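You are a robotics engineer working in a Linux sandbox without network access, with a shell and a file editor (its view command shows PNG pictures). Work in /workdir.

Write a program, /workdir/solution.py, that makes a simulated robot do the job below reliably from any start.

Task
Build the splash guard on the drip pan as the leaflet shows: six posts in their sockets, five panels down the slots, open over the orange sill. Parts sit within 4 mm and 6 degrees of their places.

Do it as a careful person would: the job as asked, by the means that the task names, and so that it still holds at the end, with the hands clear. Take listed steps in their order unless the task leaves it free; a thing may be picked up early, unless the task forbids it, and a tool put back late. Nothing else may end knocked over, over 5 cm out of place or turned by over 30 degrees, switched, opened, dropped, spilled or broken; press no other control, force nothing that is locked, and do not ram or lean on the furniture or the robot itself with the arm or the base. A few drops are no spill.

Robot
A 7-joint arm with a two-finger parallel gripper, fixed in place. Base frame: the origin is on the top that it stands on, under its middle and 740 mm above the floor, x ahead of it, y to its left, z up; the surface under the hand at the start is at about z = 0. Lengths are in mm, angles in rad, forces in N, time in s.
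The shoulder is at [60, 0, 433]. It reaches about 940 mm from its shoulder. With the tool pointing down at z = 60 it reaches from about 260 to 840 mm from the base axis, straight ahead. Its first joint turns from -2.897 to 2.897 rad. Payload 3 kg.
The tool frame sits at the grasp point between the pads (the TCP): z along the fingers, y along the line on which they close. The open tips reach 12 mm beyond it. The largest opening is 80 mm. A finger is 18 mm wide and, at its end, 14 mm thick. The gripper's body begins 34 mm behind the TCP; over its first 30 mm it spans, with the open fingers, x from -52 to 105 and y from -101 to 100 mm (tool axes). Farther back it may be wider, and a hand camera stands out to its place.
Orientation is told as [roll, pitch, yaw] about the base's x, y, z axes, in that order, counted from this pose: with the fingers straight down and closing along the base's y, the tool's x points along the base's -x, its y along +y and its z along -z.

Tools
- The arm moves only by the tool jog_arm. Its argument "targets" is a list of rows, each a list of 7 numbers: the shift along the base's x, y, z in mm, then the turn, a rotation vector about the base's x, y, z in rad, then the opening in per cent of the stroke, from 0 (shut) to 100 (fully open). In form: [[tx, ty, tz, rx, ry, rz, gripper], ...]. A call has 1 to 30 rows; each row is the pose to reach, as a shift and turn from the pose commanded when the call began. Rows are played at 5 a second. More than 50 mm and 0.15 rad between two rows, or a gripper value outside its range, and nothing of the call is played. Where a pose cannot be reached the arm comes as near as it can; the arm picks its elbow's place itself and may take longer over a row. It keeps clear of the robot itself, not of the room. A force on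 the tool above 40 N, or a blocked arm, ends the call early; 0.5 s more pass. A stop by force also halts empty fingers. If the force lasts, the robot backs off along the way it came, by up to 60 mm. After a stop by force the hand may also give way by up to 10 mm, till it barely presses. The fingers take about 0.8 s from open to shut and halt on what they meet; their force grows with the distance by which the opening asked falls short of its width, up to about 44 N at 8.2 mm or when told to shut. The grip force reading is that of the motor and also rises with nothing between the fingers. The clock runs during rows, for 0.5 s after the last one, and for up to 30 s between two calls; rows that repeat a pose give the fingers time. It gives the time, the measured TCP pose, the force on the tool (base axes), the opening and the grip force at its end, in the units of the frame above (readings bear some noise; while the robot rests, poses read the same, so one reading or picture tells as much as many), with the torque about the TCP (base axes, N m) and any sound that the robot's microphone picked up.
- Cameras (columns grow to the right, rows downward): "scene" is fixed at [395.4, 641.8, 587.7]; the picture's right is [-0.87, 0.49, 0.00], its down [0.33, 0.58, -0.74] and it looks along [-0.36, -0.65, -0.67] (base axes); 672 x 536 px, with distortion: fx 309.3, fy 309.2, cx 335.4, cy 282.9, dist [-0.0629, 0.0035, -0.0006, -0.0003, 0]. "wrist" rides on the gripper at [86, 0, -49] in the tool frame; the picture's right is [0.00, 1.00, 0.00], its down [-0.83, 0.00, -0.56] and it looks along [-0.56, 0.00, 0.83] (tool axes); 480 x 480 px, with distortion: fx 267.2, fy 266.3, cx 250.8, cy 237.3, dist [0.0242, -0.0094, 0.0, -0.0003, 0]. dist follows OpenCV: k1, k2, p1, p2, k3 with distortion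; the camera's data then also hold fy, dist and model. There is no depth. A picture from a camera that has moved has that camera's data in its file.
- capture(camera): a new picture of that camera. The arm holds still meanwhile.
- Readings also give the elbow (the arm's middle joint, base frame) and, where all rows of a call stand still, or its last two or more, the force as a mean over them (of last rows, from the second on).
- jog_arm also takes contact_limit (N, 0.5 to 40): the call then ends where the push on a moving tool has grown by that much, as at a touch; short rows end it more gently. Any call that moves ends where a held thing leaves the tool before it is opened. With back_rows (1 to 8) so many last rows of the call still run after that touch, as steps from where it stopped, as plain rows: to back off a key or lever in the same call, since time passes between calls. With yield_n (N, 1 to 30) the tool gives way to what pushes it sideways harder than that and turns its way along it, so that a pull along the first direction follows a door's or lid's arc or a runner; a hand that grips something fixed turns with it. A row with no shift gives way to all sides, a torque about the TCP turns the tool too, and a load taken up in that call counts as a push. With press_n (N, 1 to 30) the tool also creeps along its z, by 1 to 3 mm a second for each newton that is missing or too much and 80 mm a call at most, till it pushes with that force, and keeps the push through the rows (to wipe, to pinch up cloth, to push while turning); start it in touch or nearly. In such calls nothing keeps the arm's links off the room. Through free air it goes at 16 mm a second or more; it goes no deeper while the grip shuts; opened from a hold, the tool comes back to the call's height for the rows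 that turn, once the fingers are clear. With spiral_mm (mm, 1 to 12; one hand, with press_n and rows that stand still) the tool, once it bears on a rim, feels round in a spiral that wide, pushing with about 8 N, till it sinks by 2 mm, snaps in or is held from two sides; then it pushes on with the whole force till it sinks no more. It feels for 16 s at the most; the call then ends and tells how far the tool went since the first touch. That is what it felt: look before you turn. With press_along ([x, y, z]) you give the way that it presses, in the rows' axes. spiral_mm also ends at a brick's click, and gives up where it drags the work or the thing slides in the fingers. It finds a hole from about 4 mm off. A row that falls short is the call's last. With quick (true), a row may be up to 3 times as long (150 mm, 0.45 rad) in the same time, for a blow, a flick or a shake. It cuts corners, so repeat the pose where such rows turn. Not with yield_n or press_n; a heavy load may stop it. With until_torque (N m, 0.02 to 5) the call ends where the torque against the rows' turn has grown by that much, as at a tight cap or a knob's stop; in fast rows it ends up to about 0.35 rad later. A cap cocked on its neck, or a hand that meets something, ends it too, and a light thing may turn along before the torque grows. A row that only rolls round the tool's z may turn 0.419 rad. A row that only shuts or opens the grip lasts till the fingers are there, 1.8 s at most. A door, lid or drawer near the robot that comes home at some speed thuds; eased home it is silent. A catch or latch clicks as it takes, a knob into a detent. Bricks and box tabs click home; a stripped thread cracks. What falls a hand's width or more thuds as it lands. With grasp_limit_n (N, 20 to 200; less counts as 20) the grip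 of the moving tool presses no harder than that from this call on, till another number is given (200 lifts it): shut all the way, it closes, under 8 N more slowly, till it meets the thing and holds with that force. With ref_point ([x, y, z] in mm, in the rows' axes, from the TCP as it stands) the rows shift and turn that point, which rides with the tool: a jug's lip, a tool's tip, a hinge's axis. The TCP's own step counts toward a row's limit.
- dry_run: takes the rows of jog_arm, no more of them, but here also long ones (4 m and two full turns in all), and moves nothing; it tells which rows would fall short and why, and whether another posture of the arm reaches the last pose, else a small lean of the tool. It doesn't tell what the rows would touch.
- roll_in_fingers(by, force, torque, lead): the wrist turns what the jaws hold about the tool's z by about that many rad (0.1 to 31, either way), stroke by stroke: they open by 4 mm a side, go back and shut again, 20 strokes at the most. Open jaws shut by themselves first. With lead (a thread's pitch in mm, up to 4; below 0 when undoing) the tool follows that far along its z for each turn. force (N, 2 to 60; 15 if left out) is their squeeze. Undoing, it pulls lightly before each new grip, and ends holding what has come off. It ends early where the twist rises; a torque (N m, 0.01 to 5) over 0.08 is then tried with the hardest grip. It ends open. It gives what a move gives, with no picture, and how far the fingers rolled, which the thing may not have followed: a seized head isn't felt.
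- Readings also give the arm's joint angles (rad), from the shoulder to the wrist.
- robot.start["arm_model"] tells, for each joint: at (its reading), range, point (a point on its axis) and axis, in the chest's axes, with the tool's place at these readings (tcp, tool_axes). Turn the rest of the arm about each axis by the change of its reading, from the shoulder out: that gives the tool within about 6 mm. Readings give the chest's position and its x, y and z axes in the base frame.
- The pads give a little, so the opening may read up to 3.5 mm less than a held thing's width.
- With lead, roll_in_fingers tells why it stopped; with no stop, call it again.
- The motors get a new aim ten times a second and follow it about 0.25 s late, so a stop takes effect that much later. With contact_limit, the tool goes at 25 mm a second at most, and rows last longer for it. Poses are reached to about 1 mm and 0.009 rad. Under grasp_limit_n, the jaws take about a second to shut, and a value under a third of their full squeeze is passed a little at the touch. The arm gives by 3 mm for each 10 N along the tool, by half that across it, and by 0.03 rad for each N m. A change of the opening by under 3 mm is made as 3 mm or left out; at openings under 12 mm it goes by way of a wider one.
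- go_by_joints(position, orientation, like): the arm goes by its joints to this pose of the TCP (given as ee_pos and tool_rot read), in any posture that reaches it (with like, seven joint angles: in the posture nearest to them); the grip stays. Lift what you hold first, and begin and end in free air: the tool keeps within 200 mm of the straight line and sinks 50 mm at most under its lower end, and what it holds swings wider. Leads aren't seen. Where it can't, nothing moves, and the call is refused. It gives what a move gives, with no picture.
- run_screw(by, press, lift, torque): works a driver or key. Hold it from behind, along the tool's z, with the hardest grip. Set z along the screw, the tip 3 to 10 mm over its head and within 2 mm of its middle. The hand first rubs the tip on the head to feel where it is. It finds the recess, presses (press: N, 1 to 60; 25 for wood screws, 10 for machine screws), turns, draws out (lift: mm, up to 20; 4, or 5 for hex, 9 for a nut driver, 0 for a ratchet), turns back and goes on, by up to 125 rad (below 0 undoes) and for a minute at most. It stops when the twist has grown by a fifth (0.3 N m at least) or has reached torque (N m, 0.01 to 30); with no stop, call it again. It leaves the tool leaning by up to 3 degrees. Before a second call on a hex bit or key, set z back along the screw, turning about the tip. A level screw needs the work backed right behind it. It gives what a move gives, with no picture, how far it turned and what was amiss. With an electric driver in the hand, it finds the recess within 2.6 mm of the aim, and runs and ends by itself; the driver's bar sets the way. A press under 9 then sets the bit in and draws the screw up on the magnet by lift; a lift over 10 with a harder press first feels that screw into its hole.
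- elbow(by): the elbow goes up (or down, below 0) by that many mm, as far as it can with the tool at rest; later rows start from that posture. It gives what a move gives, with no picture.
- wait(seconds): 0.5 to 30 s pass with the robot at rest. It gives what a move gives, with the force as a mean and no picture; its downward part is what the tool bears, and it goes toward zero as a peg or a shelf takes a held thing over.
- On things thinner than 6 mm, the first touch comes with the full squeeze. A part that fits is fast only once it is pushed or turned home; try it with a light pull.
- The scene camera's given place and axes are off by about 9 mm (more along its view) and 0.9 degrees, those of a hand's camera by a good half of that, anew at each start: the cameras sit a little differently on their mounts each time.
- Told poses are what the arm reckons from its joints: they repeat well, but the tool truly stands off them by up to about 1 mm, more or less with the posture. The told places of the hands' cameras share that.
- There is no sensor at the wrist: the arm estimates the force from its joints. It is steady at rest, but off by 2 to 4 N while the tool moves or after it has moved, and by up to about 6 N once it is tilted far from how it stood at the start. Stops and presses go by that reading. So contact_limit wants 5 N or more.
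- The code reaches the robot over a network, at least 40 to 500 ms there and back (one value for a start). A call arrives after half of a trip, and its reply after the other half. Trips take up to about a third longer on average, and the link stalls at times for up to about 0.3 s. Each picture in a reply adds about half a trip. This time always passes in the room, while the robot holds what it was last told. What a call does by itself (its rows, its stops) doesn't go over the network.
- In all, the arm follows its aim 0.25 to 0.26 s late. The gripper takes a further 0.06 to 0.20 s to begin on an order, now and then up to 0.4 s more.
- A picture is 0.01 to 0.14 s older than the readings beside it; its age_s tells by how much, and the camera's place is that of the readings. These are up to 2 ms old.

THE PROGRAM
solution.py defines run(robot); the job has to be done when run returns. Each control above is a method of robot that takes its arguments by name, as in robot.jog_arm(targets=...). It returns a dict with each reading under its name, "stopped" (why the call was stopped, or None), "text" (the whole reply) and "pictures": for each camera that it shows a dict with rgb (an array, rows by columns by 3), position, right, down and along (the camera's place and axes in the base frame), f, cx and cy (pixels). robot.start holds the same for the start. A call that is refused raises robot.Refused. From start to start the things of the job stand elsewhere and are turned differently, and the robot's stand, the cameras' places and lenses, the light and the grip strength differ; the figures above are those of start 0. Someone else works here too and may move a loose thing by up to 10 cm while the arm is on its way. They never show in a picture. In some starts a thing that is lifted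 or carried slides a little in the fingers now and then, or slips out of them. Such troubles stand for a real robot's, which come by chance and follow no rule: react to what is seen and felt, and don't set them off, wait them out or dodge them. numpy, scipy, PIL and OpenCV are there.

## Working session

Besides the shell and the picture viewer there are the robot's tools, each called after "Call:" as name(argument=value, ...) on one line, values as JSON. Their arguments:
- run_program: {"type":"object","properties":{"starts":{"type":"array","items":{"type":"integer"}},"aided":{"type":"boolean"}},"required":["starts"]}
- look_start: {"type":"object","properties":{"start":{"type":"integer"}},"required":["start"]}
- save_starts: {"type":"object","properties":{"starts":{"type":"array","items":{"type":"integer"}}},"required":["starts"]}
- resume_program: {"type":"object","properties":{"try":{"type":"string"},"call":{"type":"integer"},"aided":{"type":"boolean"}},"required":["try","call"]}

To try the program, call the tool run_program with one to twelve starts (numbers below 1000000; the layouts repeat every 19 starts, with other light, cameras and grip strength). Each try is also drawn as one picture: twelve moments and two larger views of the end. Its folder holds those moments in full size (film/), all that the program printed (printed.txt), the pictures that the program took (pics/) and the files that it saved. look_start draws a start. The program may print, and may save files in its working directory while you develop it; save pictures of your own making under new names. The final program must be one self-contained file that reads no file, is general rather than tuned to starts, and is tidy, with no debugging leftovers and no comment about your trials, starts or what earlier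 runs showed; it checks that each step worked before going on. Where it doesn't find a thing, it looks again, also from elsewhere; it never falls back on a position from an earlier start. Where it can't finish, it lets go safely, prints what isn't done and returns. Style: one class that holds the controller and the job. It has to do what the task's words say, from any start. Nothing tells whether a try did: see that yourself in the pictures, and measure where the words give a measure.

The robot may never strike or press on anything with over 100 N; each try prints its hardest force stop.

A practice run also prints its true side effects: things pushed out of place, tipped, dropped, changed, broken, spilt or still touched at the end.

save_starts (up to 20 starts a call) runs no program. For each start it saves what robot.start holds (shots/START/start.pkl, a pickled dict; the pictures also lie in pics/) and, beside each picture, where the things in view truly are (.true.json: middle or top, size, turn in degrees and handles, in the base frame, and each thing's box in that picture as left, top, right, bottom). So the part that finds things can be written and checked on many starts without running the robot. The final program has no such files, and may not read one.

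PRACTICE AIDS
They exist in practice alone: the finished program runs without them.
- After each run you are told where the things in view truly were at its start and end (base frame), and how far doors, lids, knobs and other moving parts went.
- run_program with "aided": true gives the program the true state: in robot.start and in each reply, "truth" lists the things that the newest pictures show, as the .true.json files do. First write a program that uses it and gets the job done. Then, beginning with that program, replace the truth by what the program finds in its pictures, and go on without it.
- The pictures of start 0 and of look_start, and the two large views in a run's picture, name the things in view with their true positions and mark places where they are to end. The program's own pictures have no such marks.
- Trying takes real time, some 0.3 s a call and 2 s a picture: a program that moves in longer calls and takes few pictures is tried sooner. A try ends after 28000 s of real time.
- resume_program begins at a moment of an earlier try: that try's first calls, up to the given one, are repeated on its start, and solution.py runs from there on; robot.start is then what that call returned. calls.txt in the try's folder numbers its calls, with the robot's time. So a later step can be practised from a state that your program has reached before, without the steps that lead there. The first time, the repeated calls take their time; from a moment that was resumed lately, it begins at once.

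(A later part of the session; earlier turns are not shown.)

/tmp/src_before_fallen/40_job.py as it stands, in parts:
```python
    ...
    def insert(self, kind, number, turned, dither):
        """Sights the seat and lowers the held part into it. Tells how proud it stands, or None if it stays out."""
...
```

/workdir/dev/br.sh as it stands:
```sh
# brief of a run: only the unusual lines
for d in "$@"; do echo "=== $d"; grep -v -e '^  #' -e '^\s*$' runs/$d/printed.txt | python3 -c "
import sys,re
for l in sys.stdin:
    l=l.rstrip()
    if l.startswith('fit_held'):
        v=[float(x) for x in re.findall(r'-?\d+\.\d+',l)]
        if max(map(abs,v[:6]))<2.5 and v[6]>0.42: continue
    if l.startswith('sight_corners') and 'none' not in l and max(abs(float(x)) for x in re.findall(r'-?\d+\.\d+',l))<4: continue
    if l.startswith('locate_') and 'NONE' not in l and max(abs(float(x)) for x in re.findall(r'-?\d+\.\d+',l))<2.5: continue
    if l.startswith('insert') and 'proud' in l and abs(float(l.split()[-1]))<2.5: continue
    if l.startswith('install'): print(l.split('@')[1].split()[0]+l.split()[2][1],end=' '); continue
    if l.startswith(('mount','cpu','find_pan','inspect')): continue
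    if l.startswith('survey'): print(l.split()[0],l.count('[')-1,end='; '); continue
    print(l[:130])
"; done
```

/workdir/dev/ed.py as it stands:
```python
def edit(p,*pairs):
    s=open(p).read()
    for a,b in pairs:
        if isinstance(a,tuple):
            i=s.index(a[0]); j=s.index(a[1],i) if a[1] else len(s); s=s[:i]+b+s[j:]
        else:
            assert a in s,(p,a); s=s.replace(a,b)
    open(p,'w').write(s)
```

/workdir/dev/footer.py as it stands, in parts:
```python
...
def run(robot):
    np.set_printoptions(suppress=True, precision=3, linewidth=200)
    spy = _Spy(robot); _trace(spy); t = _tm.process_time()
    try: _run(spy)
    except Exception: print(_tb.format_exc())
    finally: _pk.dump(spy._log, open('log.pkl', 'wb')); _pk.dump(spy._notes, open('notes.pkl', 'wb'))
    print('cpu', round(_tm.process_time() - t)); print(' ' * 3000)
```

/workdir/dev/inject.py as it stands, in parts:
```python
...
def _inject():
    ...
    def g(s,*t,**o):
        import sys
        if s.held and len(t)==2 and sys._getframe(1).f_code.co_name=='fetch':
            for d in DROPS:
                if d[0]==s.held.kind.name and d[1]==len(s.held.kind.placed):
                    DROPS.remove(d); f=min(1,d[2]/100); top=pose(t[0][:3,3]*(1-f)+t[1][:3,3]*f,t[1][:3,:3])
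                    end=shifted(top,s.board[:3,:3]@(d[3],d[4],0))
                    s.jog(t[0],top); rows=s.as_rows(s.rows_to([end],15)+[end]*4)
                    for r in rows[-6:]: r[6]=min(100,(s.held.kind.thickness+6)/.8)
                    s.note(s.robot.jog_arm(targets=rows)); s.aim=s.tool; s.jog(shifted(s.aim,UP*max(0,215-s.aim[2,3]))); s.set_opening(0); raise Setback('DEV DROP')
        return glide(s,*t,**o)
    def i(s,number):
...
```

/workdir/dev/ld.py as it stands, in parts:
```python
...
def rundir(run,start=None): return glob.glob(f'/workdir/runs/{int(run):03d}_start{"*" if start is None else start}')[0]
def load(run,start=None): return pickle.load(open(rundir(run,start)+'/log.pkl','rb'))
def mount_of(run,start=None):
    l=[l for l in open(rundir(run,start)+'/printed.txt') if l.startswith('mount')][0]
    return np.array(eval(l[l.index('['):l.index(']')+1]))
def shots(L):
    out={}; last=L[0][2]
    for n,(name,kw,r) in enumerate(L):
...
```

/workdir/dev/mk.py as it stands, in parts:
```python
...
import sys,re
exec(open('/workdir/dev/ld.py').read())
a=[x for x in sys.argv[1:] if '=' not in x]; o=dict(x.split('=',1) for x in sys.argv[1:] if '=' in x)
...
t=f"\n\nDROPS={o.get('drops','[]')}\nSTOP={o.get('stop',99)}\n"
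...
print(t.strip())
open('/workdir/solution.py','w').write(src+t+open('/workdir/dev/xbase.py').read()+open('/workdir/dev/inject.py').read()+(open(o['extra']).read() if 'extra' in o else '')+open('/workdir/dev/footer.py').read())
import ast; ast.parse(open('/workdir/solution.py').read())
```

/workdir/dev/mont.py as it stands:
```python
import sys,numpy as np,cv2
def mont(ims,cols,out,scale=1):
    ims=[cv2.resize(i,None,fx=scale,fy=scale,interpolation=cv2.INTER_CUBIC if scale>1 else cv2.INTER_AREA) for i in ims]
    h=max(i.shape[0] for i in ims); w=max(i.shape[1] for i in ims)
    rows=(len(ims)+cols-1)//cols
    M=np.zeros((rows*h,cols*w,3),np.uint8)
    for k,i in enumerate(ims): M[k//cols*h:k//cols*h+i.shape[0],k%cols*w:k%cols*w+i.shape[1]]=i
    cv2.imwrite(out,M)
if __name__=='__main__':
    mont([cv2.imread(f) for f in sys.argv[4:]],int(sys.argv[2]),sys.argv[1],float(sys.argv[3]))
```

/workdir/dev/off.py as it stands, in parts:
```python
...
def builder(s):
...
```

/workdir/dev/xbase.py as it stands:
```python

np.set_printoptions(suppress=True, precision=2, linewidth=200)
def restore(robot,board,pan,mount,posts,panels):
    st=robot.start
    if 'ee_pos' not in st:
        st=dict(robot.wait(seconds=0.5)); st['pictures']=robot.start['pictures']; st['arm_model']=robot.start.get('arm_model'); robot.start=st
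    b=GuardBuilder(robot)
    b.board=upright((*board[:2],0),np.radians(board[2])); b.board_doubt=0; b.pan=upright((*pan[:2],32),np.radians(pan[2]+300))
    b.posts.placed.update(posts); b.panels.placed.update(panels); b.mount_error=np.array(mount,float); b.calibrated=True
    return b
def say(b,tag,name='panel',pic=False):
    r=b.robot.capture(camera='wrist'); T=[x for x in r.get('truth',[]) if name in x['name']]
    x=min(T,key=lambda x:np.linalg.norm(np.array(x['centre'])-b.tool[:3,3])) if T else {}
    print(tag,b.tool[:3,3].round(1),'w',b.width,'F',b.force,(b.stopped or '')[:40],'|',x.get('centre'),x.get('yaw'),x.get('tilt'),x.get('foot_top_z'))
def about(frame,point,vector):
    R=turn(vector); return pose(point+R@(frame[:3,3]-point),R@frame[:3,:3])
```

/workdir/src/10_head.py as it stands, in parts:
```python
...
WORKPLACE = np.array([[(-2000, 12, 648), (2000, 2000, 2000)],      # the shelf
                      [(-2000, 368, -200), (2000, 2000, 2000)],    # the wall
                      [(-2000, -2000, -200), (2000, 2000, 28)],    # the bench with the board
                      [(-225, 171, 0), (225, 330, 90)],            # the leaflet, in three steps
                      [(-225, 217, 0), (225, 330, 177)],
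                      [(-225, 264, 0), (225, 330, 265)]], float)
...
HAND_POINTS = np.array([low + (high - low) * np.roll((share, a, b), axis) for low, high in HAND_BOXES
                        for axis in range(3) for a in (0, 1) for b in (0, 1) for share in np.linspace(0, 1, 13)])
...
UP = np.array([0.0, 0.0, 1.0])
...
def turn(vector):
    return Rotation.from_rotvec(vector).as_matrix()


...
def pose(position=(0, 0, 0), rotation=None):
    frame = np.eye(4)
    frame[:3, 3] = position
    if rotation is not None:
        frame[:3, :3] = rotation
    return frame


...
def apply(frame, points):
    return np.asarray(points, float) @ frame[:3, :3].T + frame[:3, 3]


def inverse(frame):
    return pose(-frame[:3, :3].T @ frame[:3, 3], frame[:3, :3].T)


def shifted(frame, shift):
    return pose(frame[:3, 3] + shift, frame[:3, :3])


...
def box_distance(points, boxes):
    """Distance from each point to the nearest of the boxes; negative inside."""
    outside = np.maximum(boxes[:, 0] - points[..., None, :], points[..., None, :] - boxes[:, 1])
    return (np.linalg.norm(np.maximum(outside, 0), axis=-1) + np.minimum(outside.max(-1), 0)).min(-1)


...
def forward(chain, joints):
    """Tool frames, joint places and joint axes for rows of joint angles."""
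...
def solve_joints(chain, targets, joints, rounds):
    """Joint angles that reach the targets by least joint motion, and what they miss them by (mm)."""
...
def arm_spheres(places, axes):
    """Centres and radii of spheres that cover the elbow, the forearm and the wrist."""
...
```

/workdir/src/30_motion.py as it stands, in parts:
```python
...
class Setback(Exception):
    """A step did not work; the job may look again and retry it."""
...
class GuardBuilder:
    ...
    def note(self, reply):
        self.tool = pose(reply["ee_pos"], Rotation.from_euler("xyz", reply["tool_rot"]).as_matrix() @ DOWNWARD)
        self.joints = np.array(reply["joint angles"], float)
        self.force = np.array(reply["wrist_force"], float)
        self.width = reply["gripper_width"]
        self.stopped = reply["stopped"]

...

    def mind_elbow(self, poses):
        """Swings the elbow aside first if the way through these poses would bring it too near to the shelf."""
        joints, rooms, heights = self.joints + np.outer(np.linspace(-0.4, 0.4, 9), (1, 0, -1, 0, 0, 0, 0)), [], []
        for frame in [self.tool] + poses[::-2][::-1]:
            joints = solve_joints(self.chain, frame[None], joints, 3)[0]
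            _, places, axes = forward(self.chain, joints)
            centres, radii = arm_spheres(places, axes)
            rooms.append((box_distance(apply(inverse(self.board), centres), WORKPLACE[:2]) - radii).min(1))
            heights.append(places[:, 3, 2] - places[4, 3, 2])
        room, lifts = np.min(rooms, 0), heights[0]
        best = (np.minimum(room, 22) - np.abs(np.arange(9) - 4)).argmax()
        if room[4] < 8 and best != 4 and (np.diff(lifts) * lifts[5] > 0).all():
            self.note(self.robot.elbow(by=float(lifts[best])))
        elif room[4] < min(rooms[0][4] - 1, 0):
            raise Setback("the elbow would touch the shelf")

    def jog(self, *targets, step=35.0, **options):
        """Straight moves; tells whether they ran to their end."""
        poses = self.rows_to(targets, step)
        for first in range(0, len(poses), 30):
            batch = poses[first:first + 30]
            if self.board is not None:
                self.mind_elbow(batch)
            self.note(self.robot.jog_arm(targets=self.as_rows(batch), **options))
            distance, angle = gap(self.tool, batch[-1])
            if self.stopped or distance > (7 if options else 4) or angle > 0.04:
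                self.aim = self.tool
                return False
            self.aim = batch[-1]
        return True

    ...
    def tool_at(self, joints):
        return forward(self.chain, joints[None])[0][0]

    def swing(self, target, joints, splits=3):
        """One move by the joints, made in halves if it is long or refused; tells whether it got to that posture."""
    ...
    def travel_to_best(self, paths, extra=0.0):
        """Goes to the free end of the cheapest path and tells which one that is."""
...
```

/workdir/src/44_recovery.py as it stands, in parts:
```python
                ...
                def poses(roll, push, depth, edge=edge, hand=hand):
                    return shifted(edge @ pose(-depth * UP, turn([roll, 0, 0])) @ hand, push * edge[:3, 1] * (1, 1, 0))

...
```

```bash
cd /workdir; cat > /tmp/e.py <<'E'
exec(open('/workdir/dev/ed.py').read())
edit('/workdir/src/30_motion.py',(("    def mind_elbow","    def jog(self"),'''    def shelf_room(self, joints):
        centres, radii = arm_spheres(*forward(self.chain, joints)[1:])
        return (box_distance(apply(inverse(self.board), centres), WORKPLACE[:2]) - radii).min(1)

    def mind_elbow(self, poses):
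        """Swings the elbow aside first if the way through these poses would bring it too near to the shelf."""
        swivels = np.linspace(-0.5, 0.5, 11)
        postures = [self.joints + np.outer(swivels, (1, 0, -1, 0, 0, 0, 0))]
        for frame in [self.tool] + poses[::-2][::-1]:
            postures.append(solve_joints(self.chain, frame[None], postures[-1], 3)[0])
        rooms = np.array([self.shelf_room(joints) for joints in postures[1:]])
        heights = forward(self.chain, postures[1])[1][:, 3, 2]
        now, best = len(swivels) // 2, (np.minimum(rooms.min(0), 22) - 10 * np.abs(swivels)).argmax()
        if rooms[:, now].min() > 8:
            return
        if rooms[:, best].min() < min(rooms[0, now] - 1, 0):
            raise Setback("the elbow would touch the shelf")
        if best != now and abs(np.sign(np.diff(heights)).sum()) == len(swivels) - 1:
            self.note(self.robot.elbow(by=float(heights[best] - heights[now])))
        elif best != now:
            self.swing(self.aim, postures[1][best])

'''))
edit('/workdir/dev/inject.py',("s.jog(t[0],top); rows=","s.jog(t[0],top)\n                    if np.hypot(d[3],d[4])>110:\n                        ends=[pose(end[:3,3],turn(UP*a)@end[:3,:3]) for a in (0,.5,-.5)]; end=ends[s.travel_to_best([[e] for e in ends])]\n                    rows="))
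edit('/workdir/dev/footer.py',("finally: _pk.dump(spy._log,","finally:\n        for i, (_n, _k, _r) in enumerate(spy._log):\n            for _p in (_r.get('pictures') or {}).values() if i else ():\n                _p['rgb'] = cv2.imencode('.jpg', _p['rgb'], [cv2.IMWRITE_JPEG_QUALITY, 98, cv2.IMWRITE_JPEG_SAMPLING_FACTOR, cv2.IMWRITE_JPEG_SAMPLING_FACTOR_444])[1]\n        _pk.dump(spy._log,"))
edit('/workdir/dev/ld.py',("def load(run,start=None): return pickle.load(open(rundir(run,start)+'/log.pkl','rb'))","""def load(run,start=None):
    L=pickle.load(open(rundir(run,start)+'/log.pkl','rb'))
    for _,_,r in L:
        for p in (r.get('pictures') or {}).values():
            if p['rgb'].ndim<3: p['rgb']=cv2.imdecode(p['rgb'],1)
    return L"""))
E
python3 /tmp/e.py; python3 - <<'E'
exec(open('/workdir/dev/off.py').read())
print(cv2.imencode('.jpg', np.zeros((9,9,3),np.uint8), [cv2.IMWRITE_JPEG_QUALITY, 98, cv2.IMWRITE_JPEG_SAMPLING_FACTOR, cv2.IMWRITE_JPEG_SAMPLING_FACTOR_444])[1].shape)
b,_,_=builder(2); b.joints=np.array([-1.45, 0.16, 0.11, 2.55, 0.35, 0.61, 0.7]); b.tool=b.aim=b.tool_at(b.joints)
print(b.shelf_room(b.joints[None]))
b.swing=lambda t,j: print('swing',j,b.shelf_room(j[None])); b.robot.elbow=lambda by: print('elbow',by)
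b.mind_elbow([shifted(b.aim,15*UP)])
E
python3 dev/mk.py 35 59 231 "drops=[('panel',4,100,30,300)]"
```

```text
(636,)
[-5.81]
swing [-1.92  0.19  0.56  2.56  0.2   0.59  0.8 ] [2.65]
DROPS=[('panel',4,100,30,300)]
STOP=99
RESUME=((387.0, -58.0, -135.0),(362.0, -56.0, -58.0),[2.6477, 3.7782, 4.1632, -0.0025, -0.0034, 0.0067],[1, 2, 0, 3, 5, 4],[1, 0, 4, 2])
```

Call:
resume_program(try="035_start59", call=231, aided=true)

```text
start 59: the program ran to its end; ended at 532 s after 97 calls; force stops 0; side effects: none; picture: runs/045_start59/film.png
truly, at the start (base frame, mm): hexagonal drip pan middle [361.0, -56.0, 27.0], turned -59.0 degrees; slotted corner post middle [614.0, 239.0, 60.0], turned -135.0 degrees; slotted corner post middle [568.0, 193.0, 60.0], turned -110.0 degrees; slotted corner post middle [522.0, 147.0, 60.0], turned -85.0 degrees; slotted corner post middle [677.0, 175.0, 60.0], turned -60.0 degrees; slotted corner post middle [631.0, 129.0, 60.0], turned -35.0 degrees; slotted corner post middle [585.0, 83.0, 60.0], turned -10.0 degrees; guard panel middle [105.0, -199.0, 48.0], turned -135.0 degrees; guard panel middle [139.0, -233.0, 48.0], turned -135.0 degrees; guard panel middle [172.0, -267.0, 48.0], turned -135.0 degrees; guard panel middle [206.0, -301.0, 48.0], turned -135.0 degrees; guard panel middle [240.0, -335.0, 48.0], turned -135.0 degrees; rumpled yellow t-shirt middle [735.0, 372.0, 36.0], its own corners (two of the hem, then the upper outer ends) [[792.0, 428.0, 2.0], [748.0, 369.0, 2.0], [637.0, 404.0, 1.0], [833.0, 352.0, 1.0]], the middle of its top edge [668.0, 323.0, 5.0], 19% lying open
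truly, at the end (base frame, mm): hexagonal drip pan middle [362.0, -56.0, 27.0], turned -58.0 degrees; slotted corner post middle [227.0, -60.0, 66.0], turned 62.0 degrees; slotted corner post middle [298.0, -174.0, 66.0], turned 2.0 degrees; slotted corner post middle [433.0, -171.0, 66.0], turned -178.0 degrees; slotted corner post middle [291.0, 59.0, 66.0], turned -119.0 degrees; slotted corner post middle [426.0, 63.0, 66.0], turned -58.0 degrees; slotted corner post middle [497.0, -52.0, 66.0], turned -118.0 degrees; guard panel middle [359.0, 60.0, 72.0], turned 1.0 degrees; guard panel middle [461.0, 5.0, 72.0], turned -58.0 degrees; guard panel middle [259.0, -1.0, 72.0], turned 62.0 degrees; guard panel middle [364.0, -173.0, 72.0], turned 1.0 degrees; guard panel middle [465.0, -112.0, 72.0], turned -118.0 degrees; splash guard kit board middle [387.0, -58.0, 14.0], turned -135.0 degrees; splash guard leaflet middle [577.0, -247.0, 133.0], turned -135.0 degrees
```

```bash
cd /workdir; sh dev/br.sh 045_start59 | cut -c1-150 | head -30
```

```text
=== 045_start59
survey_rack@8 1; ODD 22 ['heard: thud']
Setback: DEV DROP.
survey_rack@35 0; search_fallen@46 n=3 ([300.9, -505.8, 47.5], [-89.1, 1.2, 43.8]) mark 0.73 truth []
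search_fallen@52 n=3 ([300.8, -506.4, 44.8], [88.5, 0.8, -136.1]) mark 0.78 truth []
77a The splash guard is built.
```

```bash
cd /workdir; python3 - <<'E'
exec(open('/workdir/dev/ed.py').read())
edit('/workdir/dev/inject.py',("turn(UP*a)@end[:3,:3])","turn(UP*a)@turn(s.board[:3,0]*(d+(0,))[5])@end[:3,:3])"))
E
python3 dev/mk.py 35 59 231 "drops=[('panel',4,100,50,330,0.15)]"
```

```text
DROPS=[('panel',4,100,50,330,0.15)]
STOP=99
RESUME=((387.0, -58.0, -135.0),(362.0, -56.0, -58.0),[2.6477, 3.7782, 4.1632, -0.0025, -0.0034, 0.0067],[1, 2, 0, 3, 5, 4],[1, 0, 4, 2])
```

Call:
resume_program(try="035_start59", call=231, aided=true)

```text
start 59: the program ran to its end; ended at 943 s after 289 calls; force stops 6, the hardest at 56 N; side effects: none; picture: runs/046_start59/film.png
truly, at the start (base frame, mm): hexagonal drip pan middle [361.0, -56.0, 27.0], turned -59.0 degrees; slotted corner post middle [614.0, 239.0, 60.0], turned -135.0 degrees; slotted corner post middle [568.0, 193.0, 60.0], turned -110.0 degrees; slotted corner post middle [522.0, 147.0, 60.0], turned -85.0 degrees; slotted corner post middle [677.0, 175.0, 60.0], turned -60.0 degrees; slotted corner post middle [631.0, 129.0, 60.0], turned -35.0 degrees; slotted corner post middle [585.0, 83.0, 60.0], turned -10.0 degrees; guard panel middle [105.0, -199.0, 48.0], turned -135.0 degrees; guard panel middle [139.0, -233.0, 48.0], turned -135.0 degrees; guard panel middle [172.0, -267.0, 48.0], turned -135.0 degrees; guard panel middle [206.0, -301.0, 48.0], turned -135.0 degrees; guard panel middle [240.0, -335.0, 48.0], turned -135.0 degrees; rumpled yellow t-shirt middle [735.0, 372.0, 36.0], its own corners (two of the hem, then the upper outer ends) [[792.0, 428.0, 2.0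], [748.0, 369.0, 2.0], [637.0, 404.0, 1.0], [833.0, 352.0, 1.0]], the middle of its top edge [668.0, 323.0, 5.0], 19% lying open
truly, at the end (base frame, mm): hexagonal drip pan middle [362.0, -56.0, 27.0], turned -58.0 degrees; slotted corner post middle [227.0, -60.0, 66.0], turned 62.0 degrees; slotted corner post middle [298.0, -174.0, 66.0], turned 2.0 degrees; slotted corner post middle [433.0, -171.0, 66.0], turned -178.0 degrees; slotted corner post middle [291.0, 59.0, 66.0], turned -118.0 degrees; slotted corner post middle [426.0, 63.0, 66.0], turned -59.0 degrees; slotted corner post middle [497.0, -52.0, 66.0], turned -118.0 degrees; guard panel middle [319.0, -552.0, 2.0], turned -137.0 degrees; guard panel middle [461.0, 6.0, 72.0], turned -58.0 degrees; guard panel middle [259.0, -1.0, 72.0], turned 62.0 degrees; guard panel middle [364.0, -173.0, 72.0], turned 1.0 degrees; guard panel middle [465.0, -112.0, 72.0], turned -118.0 degrees
```

```bash
cd /workdir; sh dev/br.sh 046_start59 | cut -c1-150 | head -30
```

```text
=== 046_start59
survey_rack@8 1; ODD 22 ['heard: thud']
Setback: DEV DROP.
survey_rack@34 0; search_fallen@44 n=3 ([281.1, -512.0, 3.5], [-0.4, -0.1, -136.6]) mark 0.94 truth ([282.0, -512.0, 2.0], 90, -137.0)
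search_fallen@50 n=3 ([281.4, -512.1, 2.2], [0.2, 0.6, -136.8]) mark 0.95 truth ([282.0, -512.0, 2.0], 90, -137.0)
Setback: the panel is not in the fingers.
ELBOW 66 {'by': -26.025832054659986}
survey_rack@77 0; search_fallen@86 n=3 ([319.0, -552.1, 2.7], [-0.9, 0.5, 43.3]) mark 0.94 truth ([319.0, -552.0, 2.0], 90, -137.0)
search_fallen@92 n=3 ([319.2, -552.3, 2.6], [-2.3, -0.6, -136.9]) mark 0.95 truth ([319.0, -552.0, 2.0], 90, -137.0)
Setback: the force on the tool passed its limit at 40 N (the readings are from after the stop); the commanded pose is now the meas
ELBOW 94 {'by': -21.140243742780854}
survey_rack@104 0; ODD 106 ['the wrist leant on something, up to 61 N']
Setback: the arm was blocked; the commanded pose is now the measured one.
ODD 108 ['the wrist leant on something, up to 30 N']
Setback: the arm was blocked; the commanded pose is now the measured one.
ODD 110 ['the wrist leant on something, up to 27 N']
Setback: the arm was blocked; the commanded pose is now the measured one.
ODD 112 ['the wrist leant on something, up to 23 N']
Setback: the arm was blocked (hand on something outside); the commanded pose is now the measured one.
ODD 113 ['the wrist leant on something, up to 23 N']
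survey_rack@121 0; search_fallen@133 n=3 ([318.7, -552.1, 2.8], [-0.2, -0.1, -136.4]) mark 0.94 truth ([319.0, -552.0, 2.0], 90, -137.0)
search_fallen@139 n=3 ([318.8, -551.9, 2.3], [-3.0, -0.4, 43.3]) mark 0.95 truth ([319.0, -552.0, 2.0], 90, -137.0)
Setback: the force on the tool passed its limit at 40 N (the readings are from after the stop); the commanded pose is now the meas
survey_rack@152 0; search_fallen@158 n=3 ([318.7, -552.3, 3.6], [0.6, 0.3, 42.9]) mark 0.94 truth ([319.0, -552.0, 2.0], 90, -137.0)
Setback: the force on the tool passed its limit at 56 N (the readings are from after the stop); the commanded pose is now the meas
survey_rack@169 0; search_fallen@175 n=3 ([318.2, -551.3, 6.6], [-1.5, 0.8, 43.6]) mark 0.92 truth ([319.0, -552.0, 2.0], 90, -137.0)
Setback: the force on the tool passed its limit at 40 N (the readings are from after the stop); the commanded pose is now the meas
survey_rack@186 0; search_fallen@194 n=2 ([317.9, -552.1, 3.5], [1.4, -0.9, 43.5]) mark 0.94 truth ([319.0, -552.0, 2.0], 90, -137.0)
search_fallen@200 n=3 ([319.1, -552.1, 2.3], [1.0, -0.5, -136.9]) mark 0.95 truth ([319.0, -552.0, 2.0], 90, -137.0)
Setback: the force on the tool passed its limit at 40 N (the readings are from after the stop); the commanded pose is now the meas
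```

```bash
cd /workdir; awk "/#56 /,/#67 /" runs/046_start59/printed.txt | cut -c1-200 | sed 's/q=\[[^]]*\]//'; awk "/#92 /,/#113 /" runs/046_start59/printed.txt | grep -v capture | cut -c1-190; python3 - <<'E'
exec(open('/workdir/dev/off.py').read())
exec(open('/workdir/dev/ld.py').read().split("np.set_printoptions")[1].split('\n',1)[1])
b,_,_=builder(2); L=load(46,59)
for n in (93,106,108,110,112):
    q=np.array([L[n][2]['joint angles']]); t,p,a=forward(b.chain,q); c,r=arm_spheres(p,a); c=apply(inverse(b.board),c[0])
    print(n,(box_distance(c,WORKPLACE[:2])-r).round(),c[-2:].round(),apply(inverse(b.board)@t[0],HAND_POINTS).max(0).round(), apply(inverse(b.board),p[0,5:]).round())
E
```

```text
  #56 go_ t=510.8 p=[256.3, -189.8, 265.4] F=[-0.9, 1.2, -1.9] w=0.0  dq=0.06 
  #57 go_ t=512.8 p=[-35.9, -224.0, 255.0] F=[-0.1, 0.4, -0.4] w=0.0  dq=0.03 
  #58 go_ t=515.4 p=[276.2, -506.3, 153.2] F=[-1.2, 0.9, -1.2] w=0.0  dq=0.04 
  #59 dry_run every row is in reach
  #60 jog t=517.4 p=[276.1, -505.8, 33.4] F=[-0.7, 0.2, -1.2] w=79.5  
  #61 jog t=520.0 p=[276.8, -506.3, 18.8] F=[-1.9, 0.9, -0.7] w=79.5  stopped in row 10: the force on the tool changed by as much 
  #62 jog t=523.0 p=[287.4, -519.2, 14.8] F=[-2.0, 0.5, 2.4] w=79.5  
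  #63 jog t=525.2 p=[292.2, -524.4, 14.3] F=[-3.6, 2.8, 8.0] w=79.5  
  #64 jog t=526.0 p=[292.2, -524.4, 14.3] F=[-3.5, 2.8, 8.0] w=79.5  
  #65 jog t=527.8 p=[292.2, -524.8, 15.1] F=[-1.8, 1.1, 9.0] w=0.0  
Setback: the panel is not in the fingers.
  #66 elb t=528.9 p=[292.6, -524.9, 15.1] F=[-1.4, 1.6, 9.2] w=0.0  
ELBOW 66 {'by': -26.025832054659986}
  #67 jog t=530.8 p=[292.0, -523.4, 214.4] F=[-1.3, -0.5, -2.1] w=0.0  
search_fallen@92 n=3 ([319.2, -552.3, 2.6], [-2.3, -0.6, -136.9]) mark 0.95 truth ([319.0, -552.0, 2.0], 90, -137.0)
  #93 go_ t=614.8 p=[317.8, -550.1, 153.9] F=[-1.5, 0.8, -0.8] w=0.0 q=[-2.04, 0.9, 0.91, 2.01, -1.36, 0.69, -0.56] dq=1.33 the force on the tool passed its limit at 40 N (the readings
Setback: the force on the tool passed its limit at 40 N (the readings are from after the stop); the commanded pose is now the measured one.
  #94 elb t=615.8 p=[318.4, -549.7, 153.0] F=[-0.5, 0.0, -0.2] w=0.0 q=[-2.1, 0.99, 1.0, 2.0, -1.44, 0.78, -0.55] 
ELBOW 94 {'by': -21.140243742780854}
  #95 jog t=616.9 p=[317.8, -549.6, 215.1] F=[-1.1, 0.2, -3.7] w=0.0 q=[-2.19, 0.89, 1.12, 2.05, -1.31, 0.83, -0.61] 
  #96 go_ t=619.0 p=[283.0, -367.4, 197.3] F=[-1.7, -0.8, -1.5] w=0.0 q=[-2.36, 0.57, 1.18, 2.49, -0.63, 0.71, -0.11] dq=0.05 
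  #97 go_ t=621.1 p=[143.2, -171.2, 180.7] F=[-1.4, 1.3, 0.1] w=0.0 q=[-2.13, -0.04, 0.84, 2.94, 0.37, 0.91, 0.47] dq=0.05 
  #98 go_ t=623.7 p=[384.5, -17.0, 323.3] F=[0.0, 1.6, -0.9] w=0.0 q=[-0.96, -0.88, 1.0, 2.84, 0.84, 1.06, 1.42] dq=0.04 
find_pan@99 [-0.2, -0.1, 0.0] [0.0, 0.0, -0.1]
inspect@99 {0, 1, 2, 3, 4, 5} {0, 1, 2, 4}
  #100 go_ t=626.7 p=[353.7, -76.7, 318.9] F=[-2.6, -0.5, -0.5] w=0.0 q=[-0.72, -0.56, 0.32, 2.89, 0.63, 1.01, 0.36] dq=0.03 
  #101 go_ t=629.0 p=[264.5, -121.0, 232.6] F=[-0.2, 1.6, -0.7] w=0.0 q=[-0.56, -0.24, -0.27, 2.94, 0.46, 0.96, -0.74] dq=0.03 
  #102 go_ t=631.1 p=[217.3, -212.4, 286.0] F=[-1.0, 0.1, 1.1] w=0.0 q=[-0.33, -0.62, -0.78, 2.91, -0.34, 1.02, -1.73] dq=0.01 
  #103 go_ t=633.2 p=[189.0, -284.6, 269.1] F=[-1.3, -0.3, -1.3] w=0.0 q=[-0.08, -1.02, -1.29, 2.89, -1.16, 1.11, -2.71] dq=0.03 
survey_rack@104 []
  #105 go_ t=635.8 p=[-62.2, -388.3, 360.0] F=[0.2, -0.4, -0.5] w=0.0 q=[-0.65, -0.86, -1.08, 2.65, -1.18, 1.2, -2.18] dq=0.01 
  #106 go_ t=637.4 p=[-85.6, -426.4, 484.0] F=[-0.9, -0.1, -1.8] w=0.0 q=[-0.83, -0.74, -0.75, 2.52, -1.21, 1.22, -1.83] dq=0.53 the arm was blocked; the commanded pose is now the measured 
ODD 106 ['the wrist leant on something, up to 61 N']
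Setback: the arm was blocked; the commanded pose is now the measured one.
  #107 jog t=638.2 p=[-85.6, -426.3, 483.7] F=[-0.7, -0.1, -2.0] w=0.0 q=[-0.83, -0.74, -0.75, 2.52, -1.21, 1.22, -1.83] 
  #REFUSED go_by_joints [-0.78 -1.27 -0.3   2.8  -0.32  1.13 -0.94] it found no way there; nothing moved
  #REFUSED go_by_joints [-0.81 -1.01 -0.52  2.66 -0.77  1.17 -1.39] it found no way there; nothing moved
  #REFUSED go_by_joints [-0.82 -0.87 -0.64  2.59 -0.99  1.2  -1.61] it found no way there; nothing moved
  #REFUSED go_by_joints [-1.16 -1.31 -0.13  2.86  0.07  0.9  -0.19] it found no way there; nothing moved
  #REFUSED go_by_joints [-1.   -1.03 -0.44  2.69 -0.57  1.06 -1.01] it found no way there; nothing moved
  #REFUSED go_by_joints [-0.91 -0.88 -0.6   2.61 -0.89  1.14 -1.42] it found no way there; nothing moved
  #REFUSED go_by_joints [-0.85 -1.33 -0.42  2.52 -0.53  1.61 -1.19] it found no way there; nothing moved
  #REFUSED go_by_joints [-0.84 -1.03 -0.59  2.52 -0.87  1.42 -1.51] it found no way there; nothing moved
  #REFUSED go_by_joints [-0.84 -0.89 -0.67  2.52 -1.04  1.32 -1.67] it found no way there; nothing moved
  #REFUSED go_by_joints [-0.94 -1.03 -0.46  2.61 -0.81  1.18 -1.24] it found no way there; nothing moved
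  #REFUSED go_by_joints [-0.89 -0.89 -0.61  2.57 -1.01  1.2  -1.53] it found no way there; nothing moved
  #REFUSED go_by_joints [-0.86 -0.81 -0.68  2.55 -1.11  1.21 -1.68] it found no way there; nothing moved
  #REFUSED go_by_joints [-0.81 -1.03 -0.61  2.64 -0.32  1.19 -0.98] it found no way there; nothing moved
  #REFUSED go_by_joints [-0.82 -0.89 -0.68  2.58 -0.76  1.21 -1.41] it found no way there; nothing moved
  #REFUSED go_by_joints [-0.83 -0.81 -0.72  2.55 -0.99  1.21 -1.62] it found no way there; nothing moved
  #108 go_ t=642.5 p=[-81.6, -426.7, 494.7] F=[-1.3, -0.2, -2.5] w=0.0 q=[-0.86, -0.74, -0.72, 2.52, -1.19, 1.22, -1.76] dq=1.16 the arm was blocked; the commanded pose is now the measured 
ODD 108 ['the wrist leant on something, up to 30 N']
Setback: the arm was blocked; the commanded pose is now the measured one.
  #109 jog t=643.2 p=[-81.5, -426.6, 494.6] F=[-1.2, -0.4, -2.8] w=0.0 q=[-0.86, -0.74, -0.72, 2.52, -1.19, 1.22, -1.76] 
  #REFUSED go_by_joints [-0.73 -1.14 -0.36  2.54 -0.82  1.68 -1.31] it found no way there; nothing moved
  #REFUSED go_by_joints [-0.79 -0.94 -0.54  2.53 -1.01  1.45 -1.54] it found no way there; nothing moved
  #REFUSED go_by_joints [-0.83 -0.84 -0.63  2.52 -1.1   1.33 -1.65] it found no way there; nothing moved
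  #110 go_ t=645.2 p=[-80.1, -425.4, 496.9] F=[-1.0, -0.2, -1.1] w=0.0 q=[-0.86, -0.74, -0.7, 2.52, -1.18, 1.23, -1.74] dq=1.14 the arm was blocked; the commanded pose is now the measured 
ODD 110 ['the wrist leant on something, up to 27 N']
Setback: the arm was blocked; the commanded pose is now the measured one.
  #111 jog t=646.0 p=[-80.4, -425.4, 496.6] F=[-1.1, -0.1, -1.7] w=0.0 q=[-0.86, -0.74, -0.71, 2.52, -1.18, 1.23, -1.74] 
  #REFUSED go_by_joints [-0.76 -0.98 -0.7   2.44 -0.83  1.3  -1.08] it found no way there; nothing moved
  #REFUSED go_by_joints [-0.81 -0.86 -0.7   2.48 -1.01  1.26 -1.41] it found no way there; nothing moved
  #REFUSED go_by_joints [-0.84 -0.8  -0.7   2.5  -1.1   1.24 -1.58] it found no way there; nothing moved
  #REFUSED go_by_joints [-0.55 -1.17 -0.62  2.43 -0.71  1.51 -1.33] it found no way there; nothing moved
  #REFUSED go_by_joints [-0.7  -0.95 -0.66  2.48 -0.95  1.37 -1.54] it found no way there; nothing moved
  #REFUSED go_by_joints [-0.78 -0.85 -0.69  2.5  -1.07  1.3  -1.64] it found no way there; nothing moved
  #REFUSED go_by_joints [-0.75 -1.   -0.78  2.54 -0.6   1.39 -0.63] it found no way there; nothing moved
  #REFUSED go_by_joints [-0.81 -0.87 -0.75  2.53 -0.89  1.31 -1.19] it found no way there; nothing moved
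  #REFUSED go_by_joints [-0.84 -0.8  -0.73  2.53 -1.04  1.27 -1.46] it found no way there; nothing moved
  #REFUSED go_by_joints [-1.   -1.14  0.08  2.59 -0.1   1.22 -0.77] it found no way there; nothing moved
  #REFUSED go_by_joints [-0.93 -0.94 -0.31  2.55 -0.64  1.22 -1.25] it found no way there; nothing moved
  #REFUSED go_by_joints [-0.9  -0.84 -0.51  2.54 -0.91  1.22 -1.5 ] it found no way there; nothing moved
  #REFUSED go_by_joints [-1.04 -1.07 -0.47  2.75 -0.44  1.38 -1.08] it found no way there; nothing moved
  #REFUSED go_by_joints [-0.95 -0.9  -0.59  2.64 -0.81  1.3  -1.41] it found no way there; nothing moved
  #REFUSED go_by_joints [-0.91 -0.82 -0.65  2.58 -1.    1.26 -1.58] it found no way there; nothing moved
  #REFUSED go_by_joints [-0.86 -1.03 -0.26  2.56 -0.51  1.3  -0.93] it found no way there; nothing moved
  #REFUSED go_by_joints [-0.86 -0.89 -0.48  2.54 -0.85  1.26 -1.33] it found no way there; nothing moved
  #REFUSED go_by_joints [-0.86 -0.81 -0.6   2.53 -1.02  1.24 -1.54] it found no way there; nothing moved
  #112 go_ t=650.9 p=[-80.2, -424.4, 491.7] F=[0.3, -0.5, -0.5] w=0.0 q=[-0.86, -0.73, -0.71, 2.52, -1.18, 1.22, -1.73] dq=0.84 the arm was blocked (hand on something outside); the command
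ODD 112 ['the wrist leant on something, up to 23 N']
Setback: the arm was blocked (hand on something outside); the commanded pose is now the measured one.
  #113 jog t=651.6 p=[-80.1, -424.4, 491.7] F=[0.3, -0.1, -0.4] w=0.0 q=[-0.86, -0.74, -0.71, 2.52, -1.18, 1.22, -1.73] 
93 [ 49. 125. 142.  29.  21.  57.  90. 121.  66.  50.] [[412. 187. 349.]
 [363. 258. 378.]] [500. 396. 449.] [[412. 187. 349.]
 [382. 281. 251.]]
106 [360. 425. 432. 391. 338. 280. 205. 112.  15. -19.] [[ 452. -118.  653.]
 [ 461.  -29.  666.]] [662.  50. 751.] [[ 452. -118.  653.]
 [ 537.  -54.  563.]]
108 [360. 425. 431. 390. 338. 279. 204. 112.  14. -20.] [[ 447. -117.  661.]
 [ 456.  -28.  675.]] [660.  50. 759.] [[ 447. -117.  661.]
 [ 533.  -52.  574.]]
110 [360. 425. 432. 390. 338. 279. 203. 111.  13. -21.] [[ 444. -116.  663.]
 [ 453.  -27.  678.]] [657.  51. 761.] [[ 444. -116.  663.]
 [ 530.  -51.  576.]]
112 [358. 423. 430. 388. 336. 277. 202. 110.  13. -21.] [[ 446. -116.  659.]
 [ 456.  -27.  673.]] [659.  51. 756.] [[ 446. -116.  659.]
 [ 531.  -52.  570.]]
```

```bash
cd /workdir; cat > dev/both.py <<'E'
exec(open('/workdir/dev/off.py').read())
sys.path.insert(0,'/workdir/dev')
from mont import mont
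exec(open('/workdir/dev/ld.py').read().split("np.set_printoptions")[1].split('\n',1)[1])
E
python3 - <<'E'
exec(open('/workdir/dev/both.py').read())
b,_,_=builder(2); L=load(46,59)
for n in (103,105,106): print(n,np.array(L[n][1]['like']),np.array(L[n][2]['joint angles']),np.array(L[n][1]['position']).round())
a=np.array(L[105][2]['joint angles']); e=np.array(L[106][1]['like']); print((np.array(L[106][2]['joint angles'])-a)/(e-a))
print(b.shelf_room(np.linspace(a,e,12)).round())
a0=np.array(L[103][2]['joint angles']);print(b.shelf_room(np.linspace(a0,e,15)).round())
print(L[106][2]['text'][-420:])
E
grep -n "#10[3-6] \|REFUSED" runs/046_start59/printed.txt | awk -F: '$1>0' | cut -c1-120 | sed -n '1,12p'
```

```text
103 [-0.09 -0.99 -1.28  2.89 -1.14  1.08 -2.72] [-0.08 -1.02 -1.29  2.89 -1.16  1.11 -2.71] [ 189. -284.  269.]
105 [-0.66 -0.85 -1.08  2.66 -1.18  1.19 -2.18] [-0.65 -0.86 -1.08  2.65 -1.18  1.2  -2.18] [ -61. -388.  360.]
106 [-1.37 -0.57 -0.56  2.49 -1.28  1.16 -1.38] [-0.83 -0.74 -0.75  2.52 -1.21  1.22 -1.83] [-231. -371.  515.]
[ 0.26  0.43  0.63  0.77  0.29 -0.45  0.43]
[36. 34. 33. 34. 36. 39. 42. 44. 47. 49. 50. 52.]
[72. 62. 53. 45. 37. 26. 18. 13. 12. 14. 19. 27. 35. 43. 52.]
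-1.8]
ft_torque: [-0.03, -0.05, -0.05]
gripper_width: 0.0
grip_force: 0.1
joint angles: [-0.833, -0.738, -0.754, 2.525, -1.208, 1.223, -1.833]
elbow: [-95.0, 85.9, 706.9]
the wrist leant on something, up to 61 N
chest position: [0.0, -0.1, 433.1]
chest axes: [[1.0, 0.0, 0.0], [0.0, 1.0, 0.0], [0.0, 0.0, 1.0]]
stops so far: 2, the hardest at 40 N
stopped: the arm was blocked; the commanded pose is now the measured one
12:  #REFUSED go_by_joints [-0.4  -0.5  -1.39  2.95 -1.08  0.57 -1.55] it found no way there; nothing moved
13:  #REFUSED go_by_joints [-0.25 -0.73 -1.33  2.92 -1.1   0.81 -2.14] it found no way there; nothing moved
15:  #REFUSED go_by_joints [-0.25 -0.73 -1.33  2.92 -1.1   0.81 -2.14] it found no way there; nothing moved
16:  #REFUSED go_by_joints [-0.26 -0.51 -1.4   2.95 -1.09  0.58 -1.41] it found no way there; nothing moved
17:  #REFUSED go_by_joints [-0.22 -0.68 -1.35  2.93 -1.1   0.75 -1.92] it found no way there; nothing moved
19:  #REFUSED go_by_joints [-0.22 -0.68 -1.35  2.93 -1.1   0.75 -1.92] it found no way there; nothing moved
20:  #REFUSED go_by_joints [-0.34 -0.51 -1.4   2.95 -1.08  0.57 -1.48] it found no way there; nothing moved
21:  #REFUSED go_by_joints [-0.27 -0.62 -1.35  2.93 -1.09  0.7  -1.83] it found no way there; nothing moved
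22:  #REFUSED go_by_joints [-0.24 -0.68 -1.33  2.93 -1.09  0.76 -2.01] it found no way there; nothing moved
23:  #REFUSED go_by_joints [-0.21 -0.52 -1.41  2.94 -1.1   0.58 -1.35] it found no way there; nothing moved
24:  #REFUSED go_by_joints [-0.21 -0.63 -1.36  2.93 -1.1   0.7  -1.77] it found no way there; nothing moved
25:  #REFUSED go_by_joints [-0.21 -0.69 -1.33  2.93 -1.09  0.77 -1.97] it found no way there; nothing moved
```

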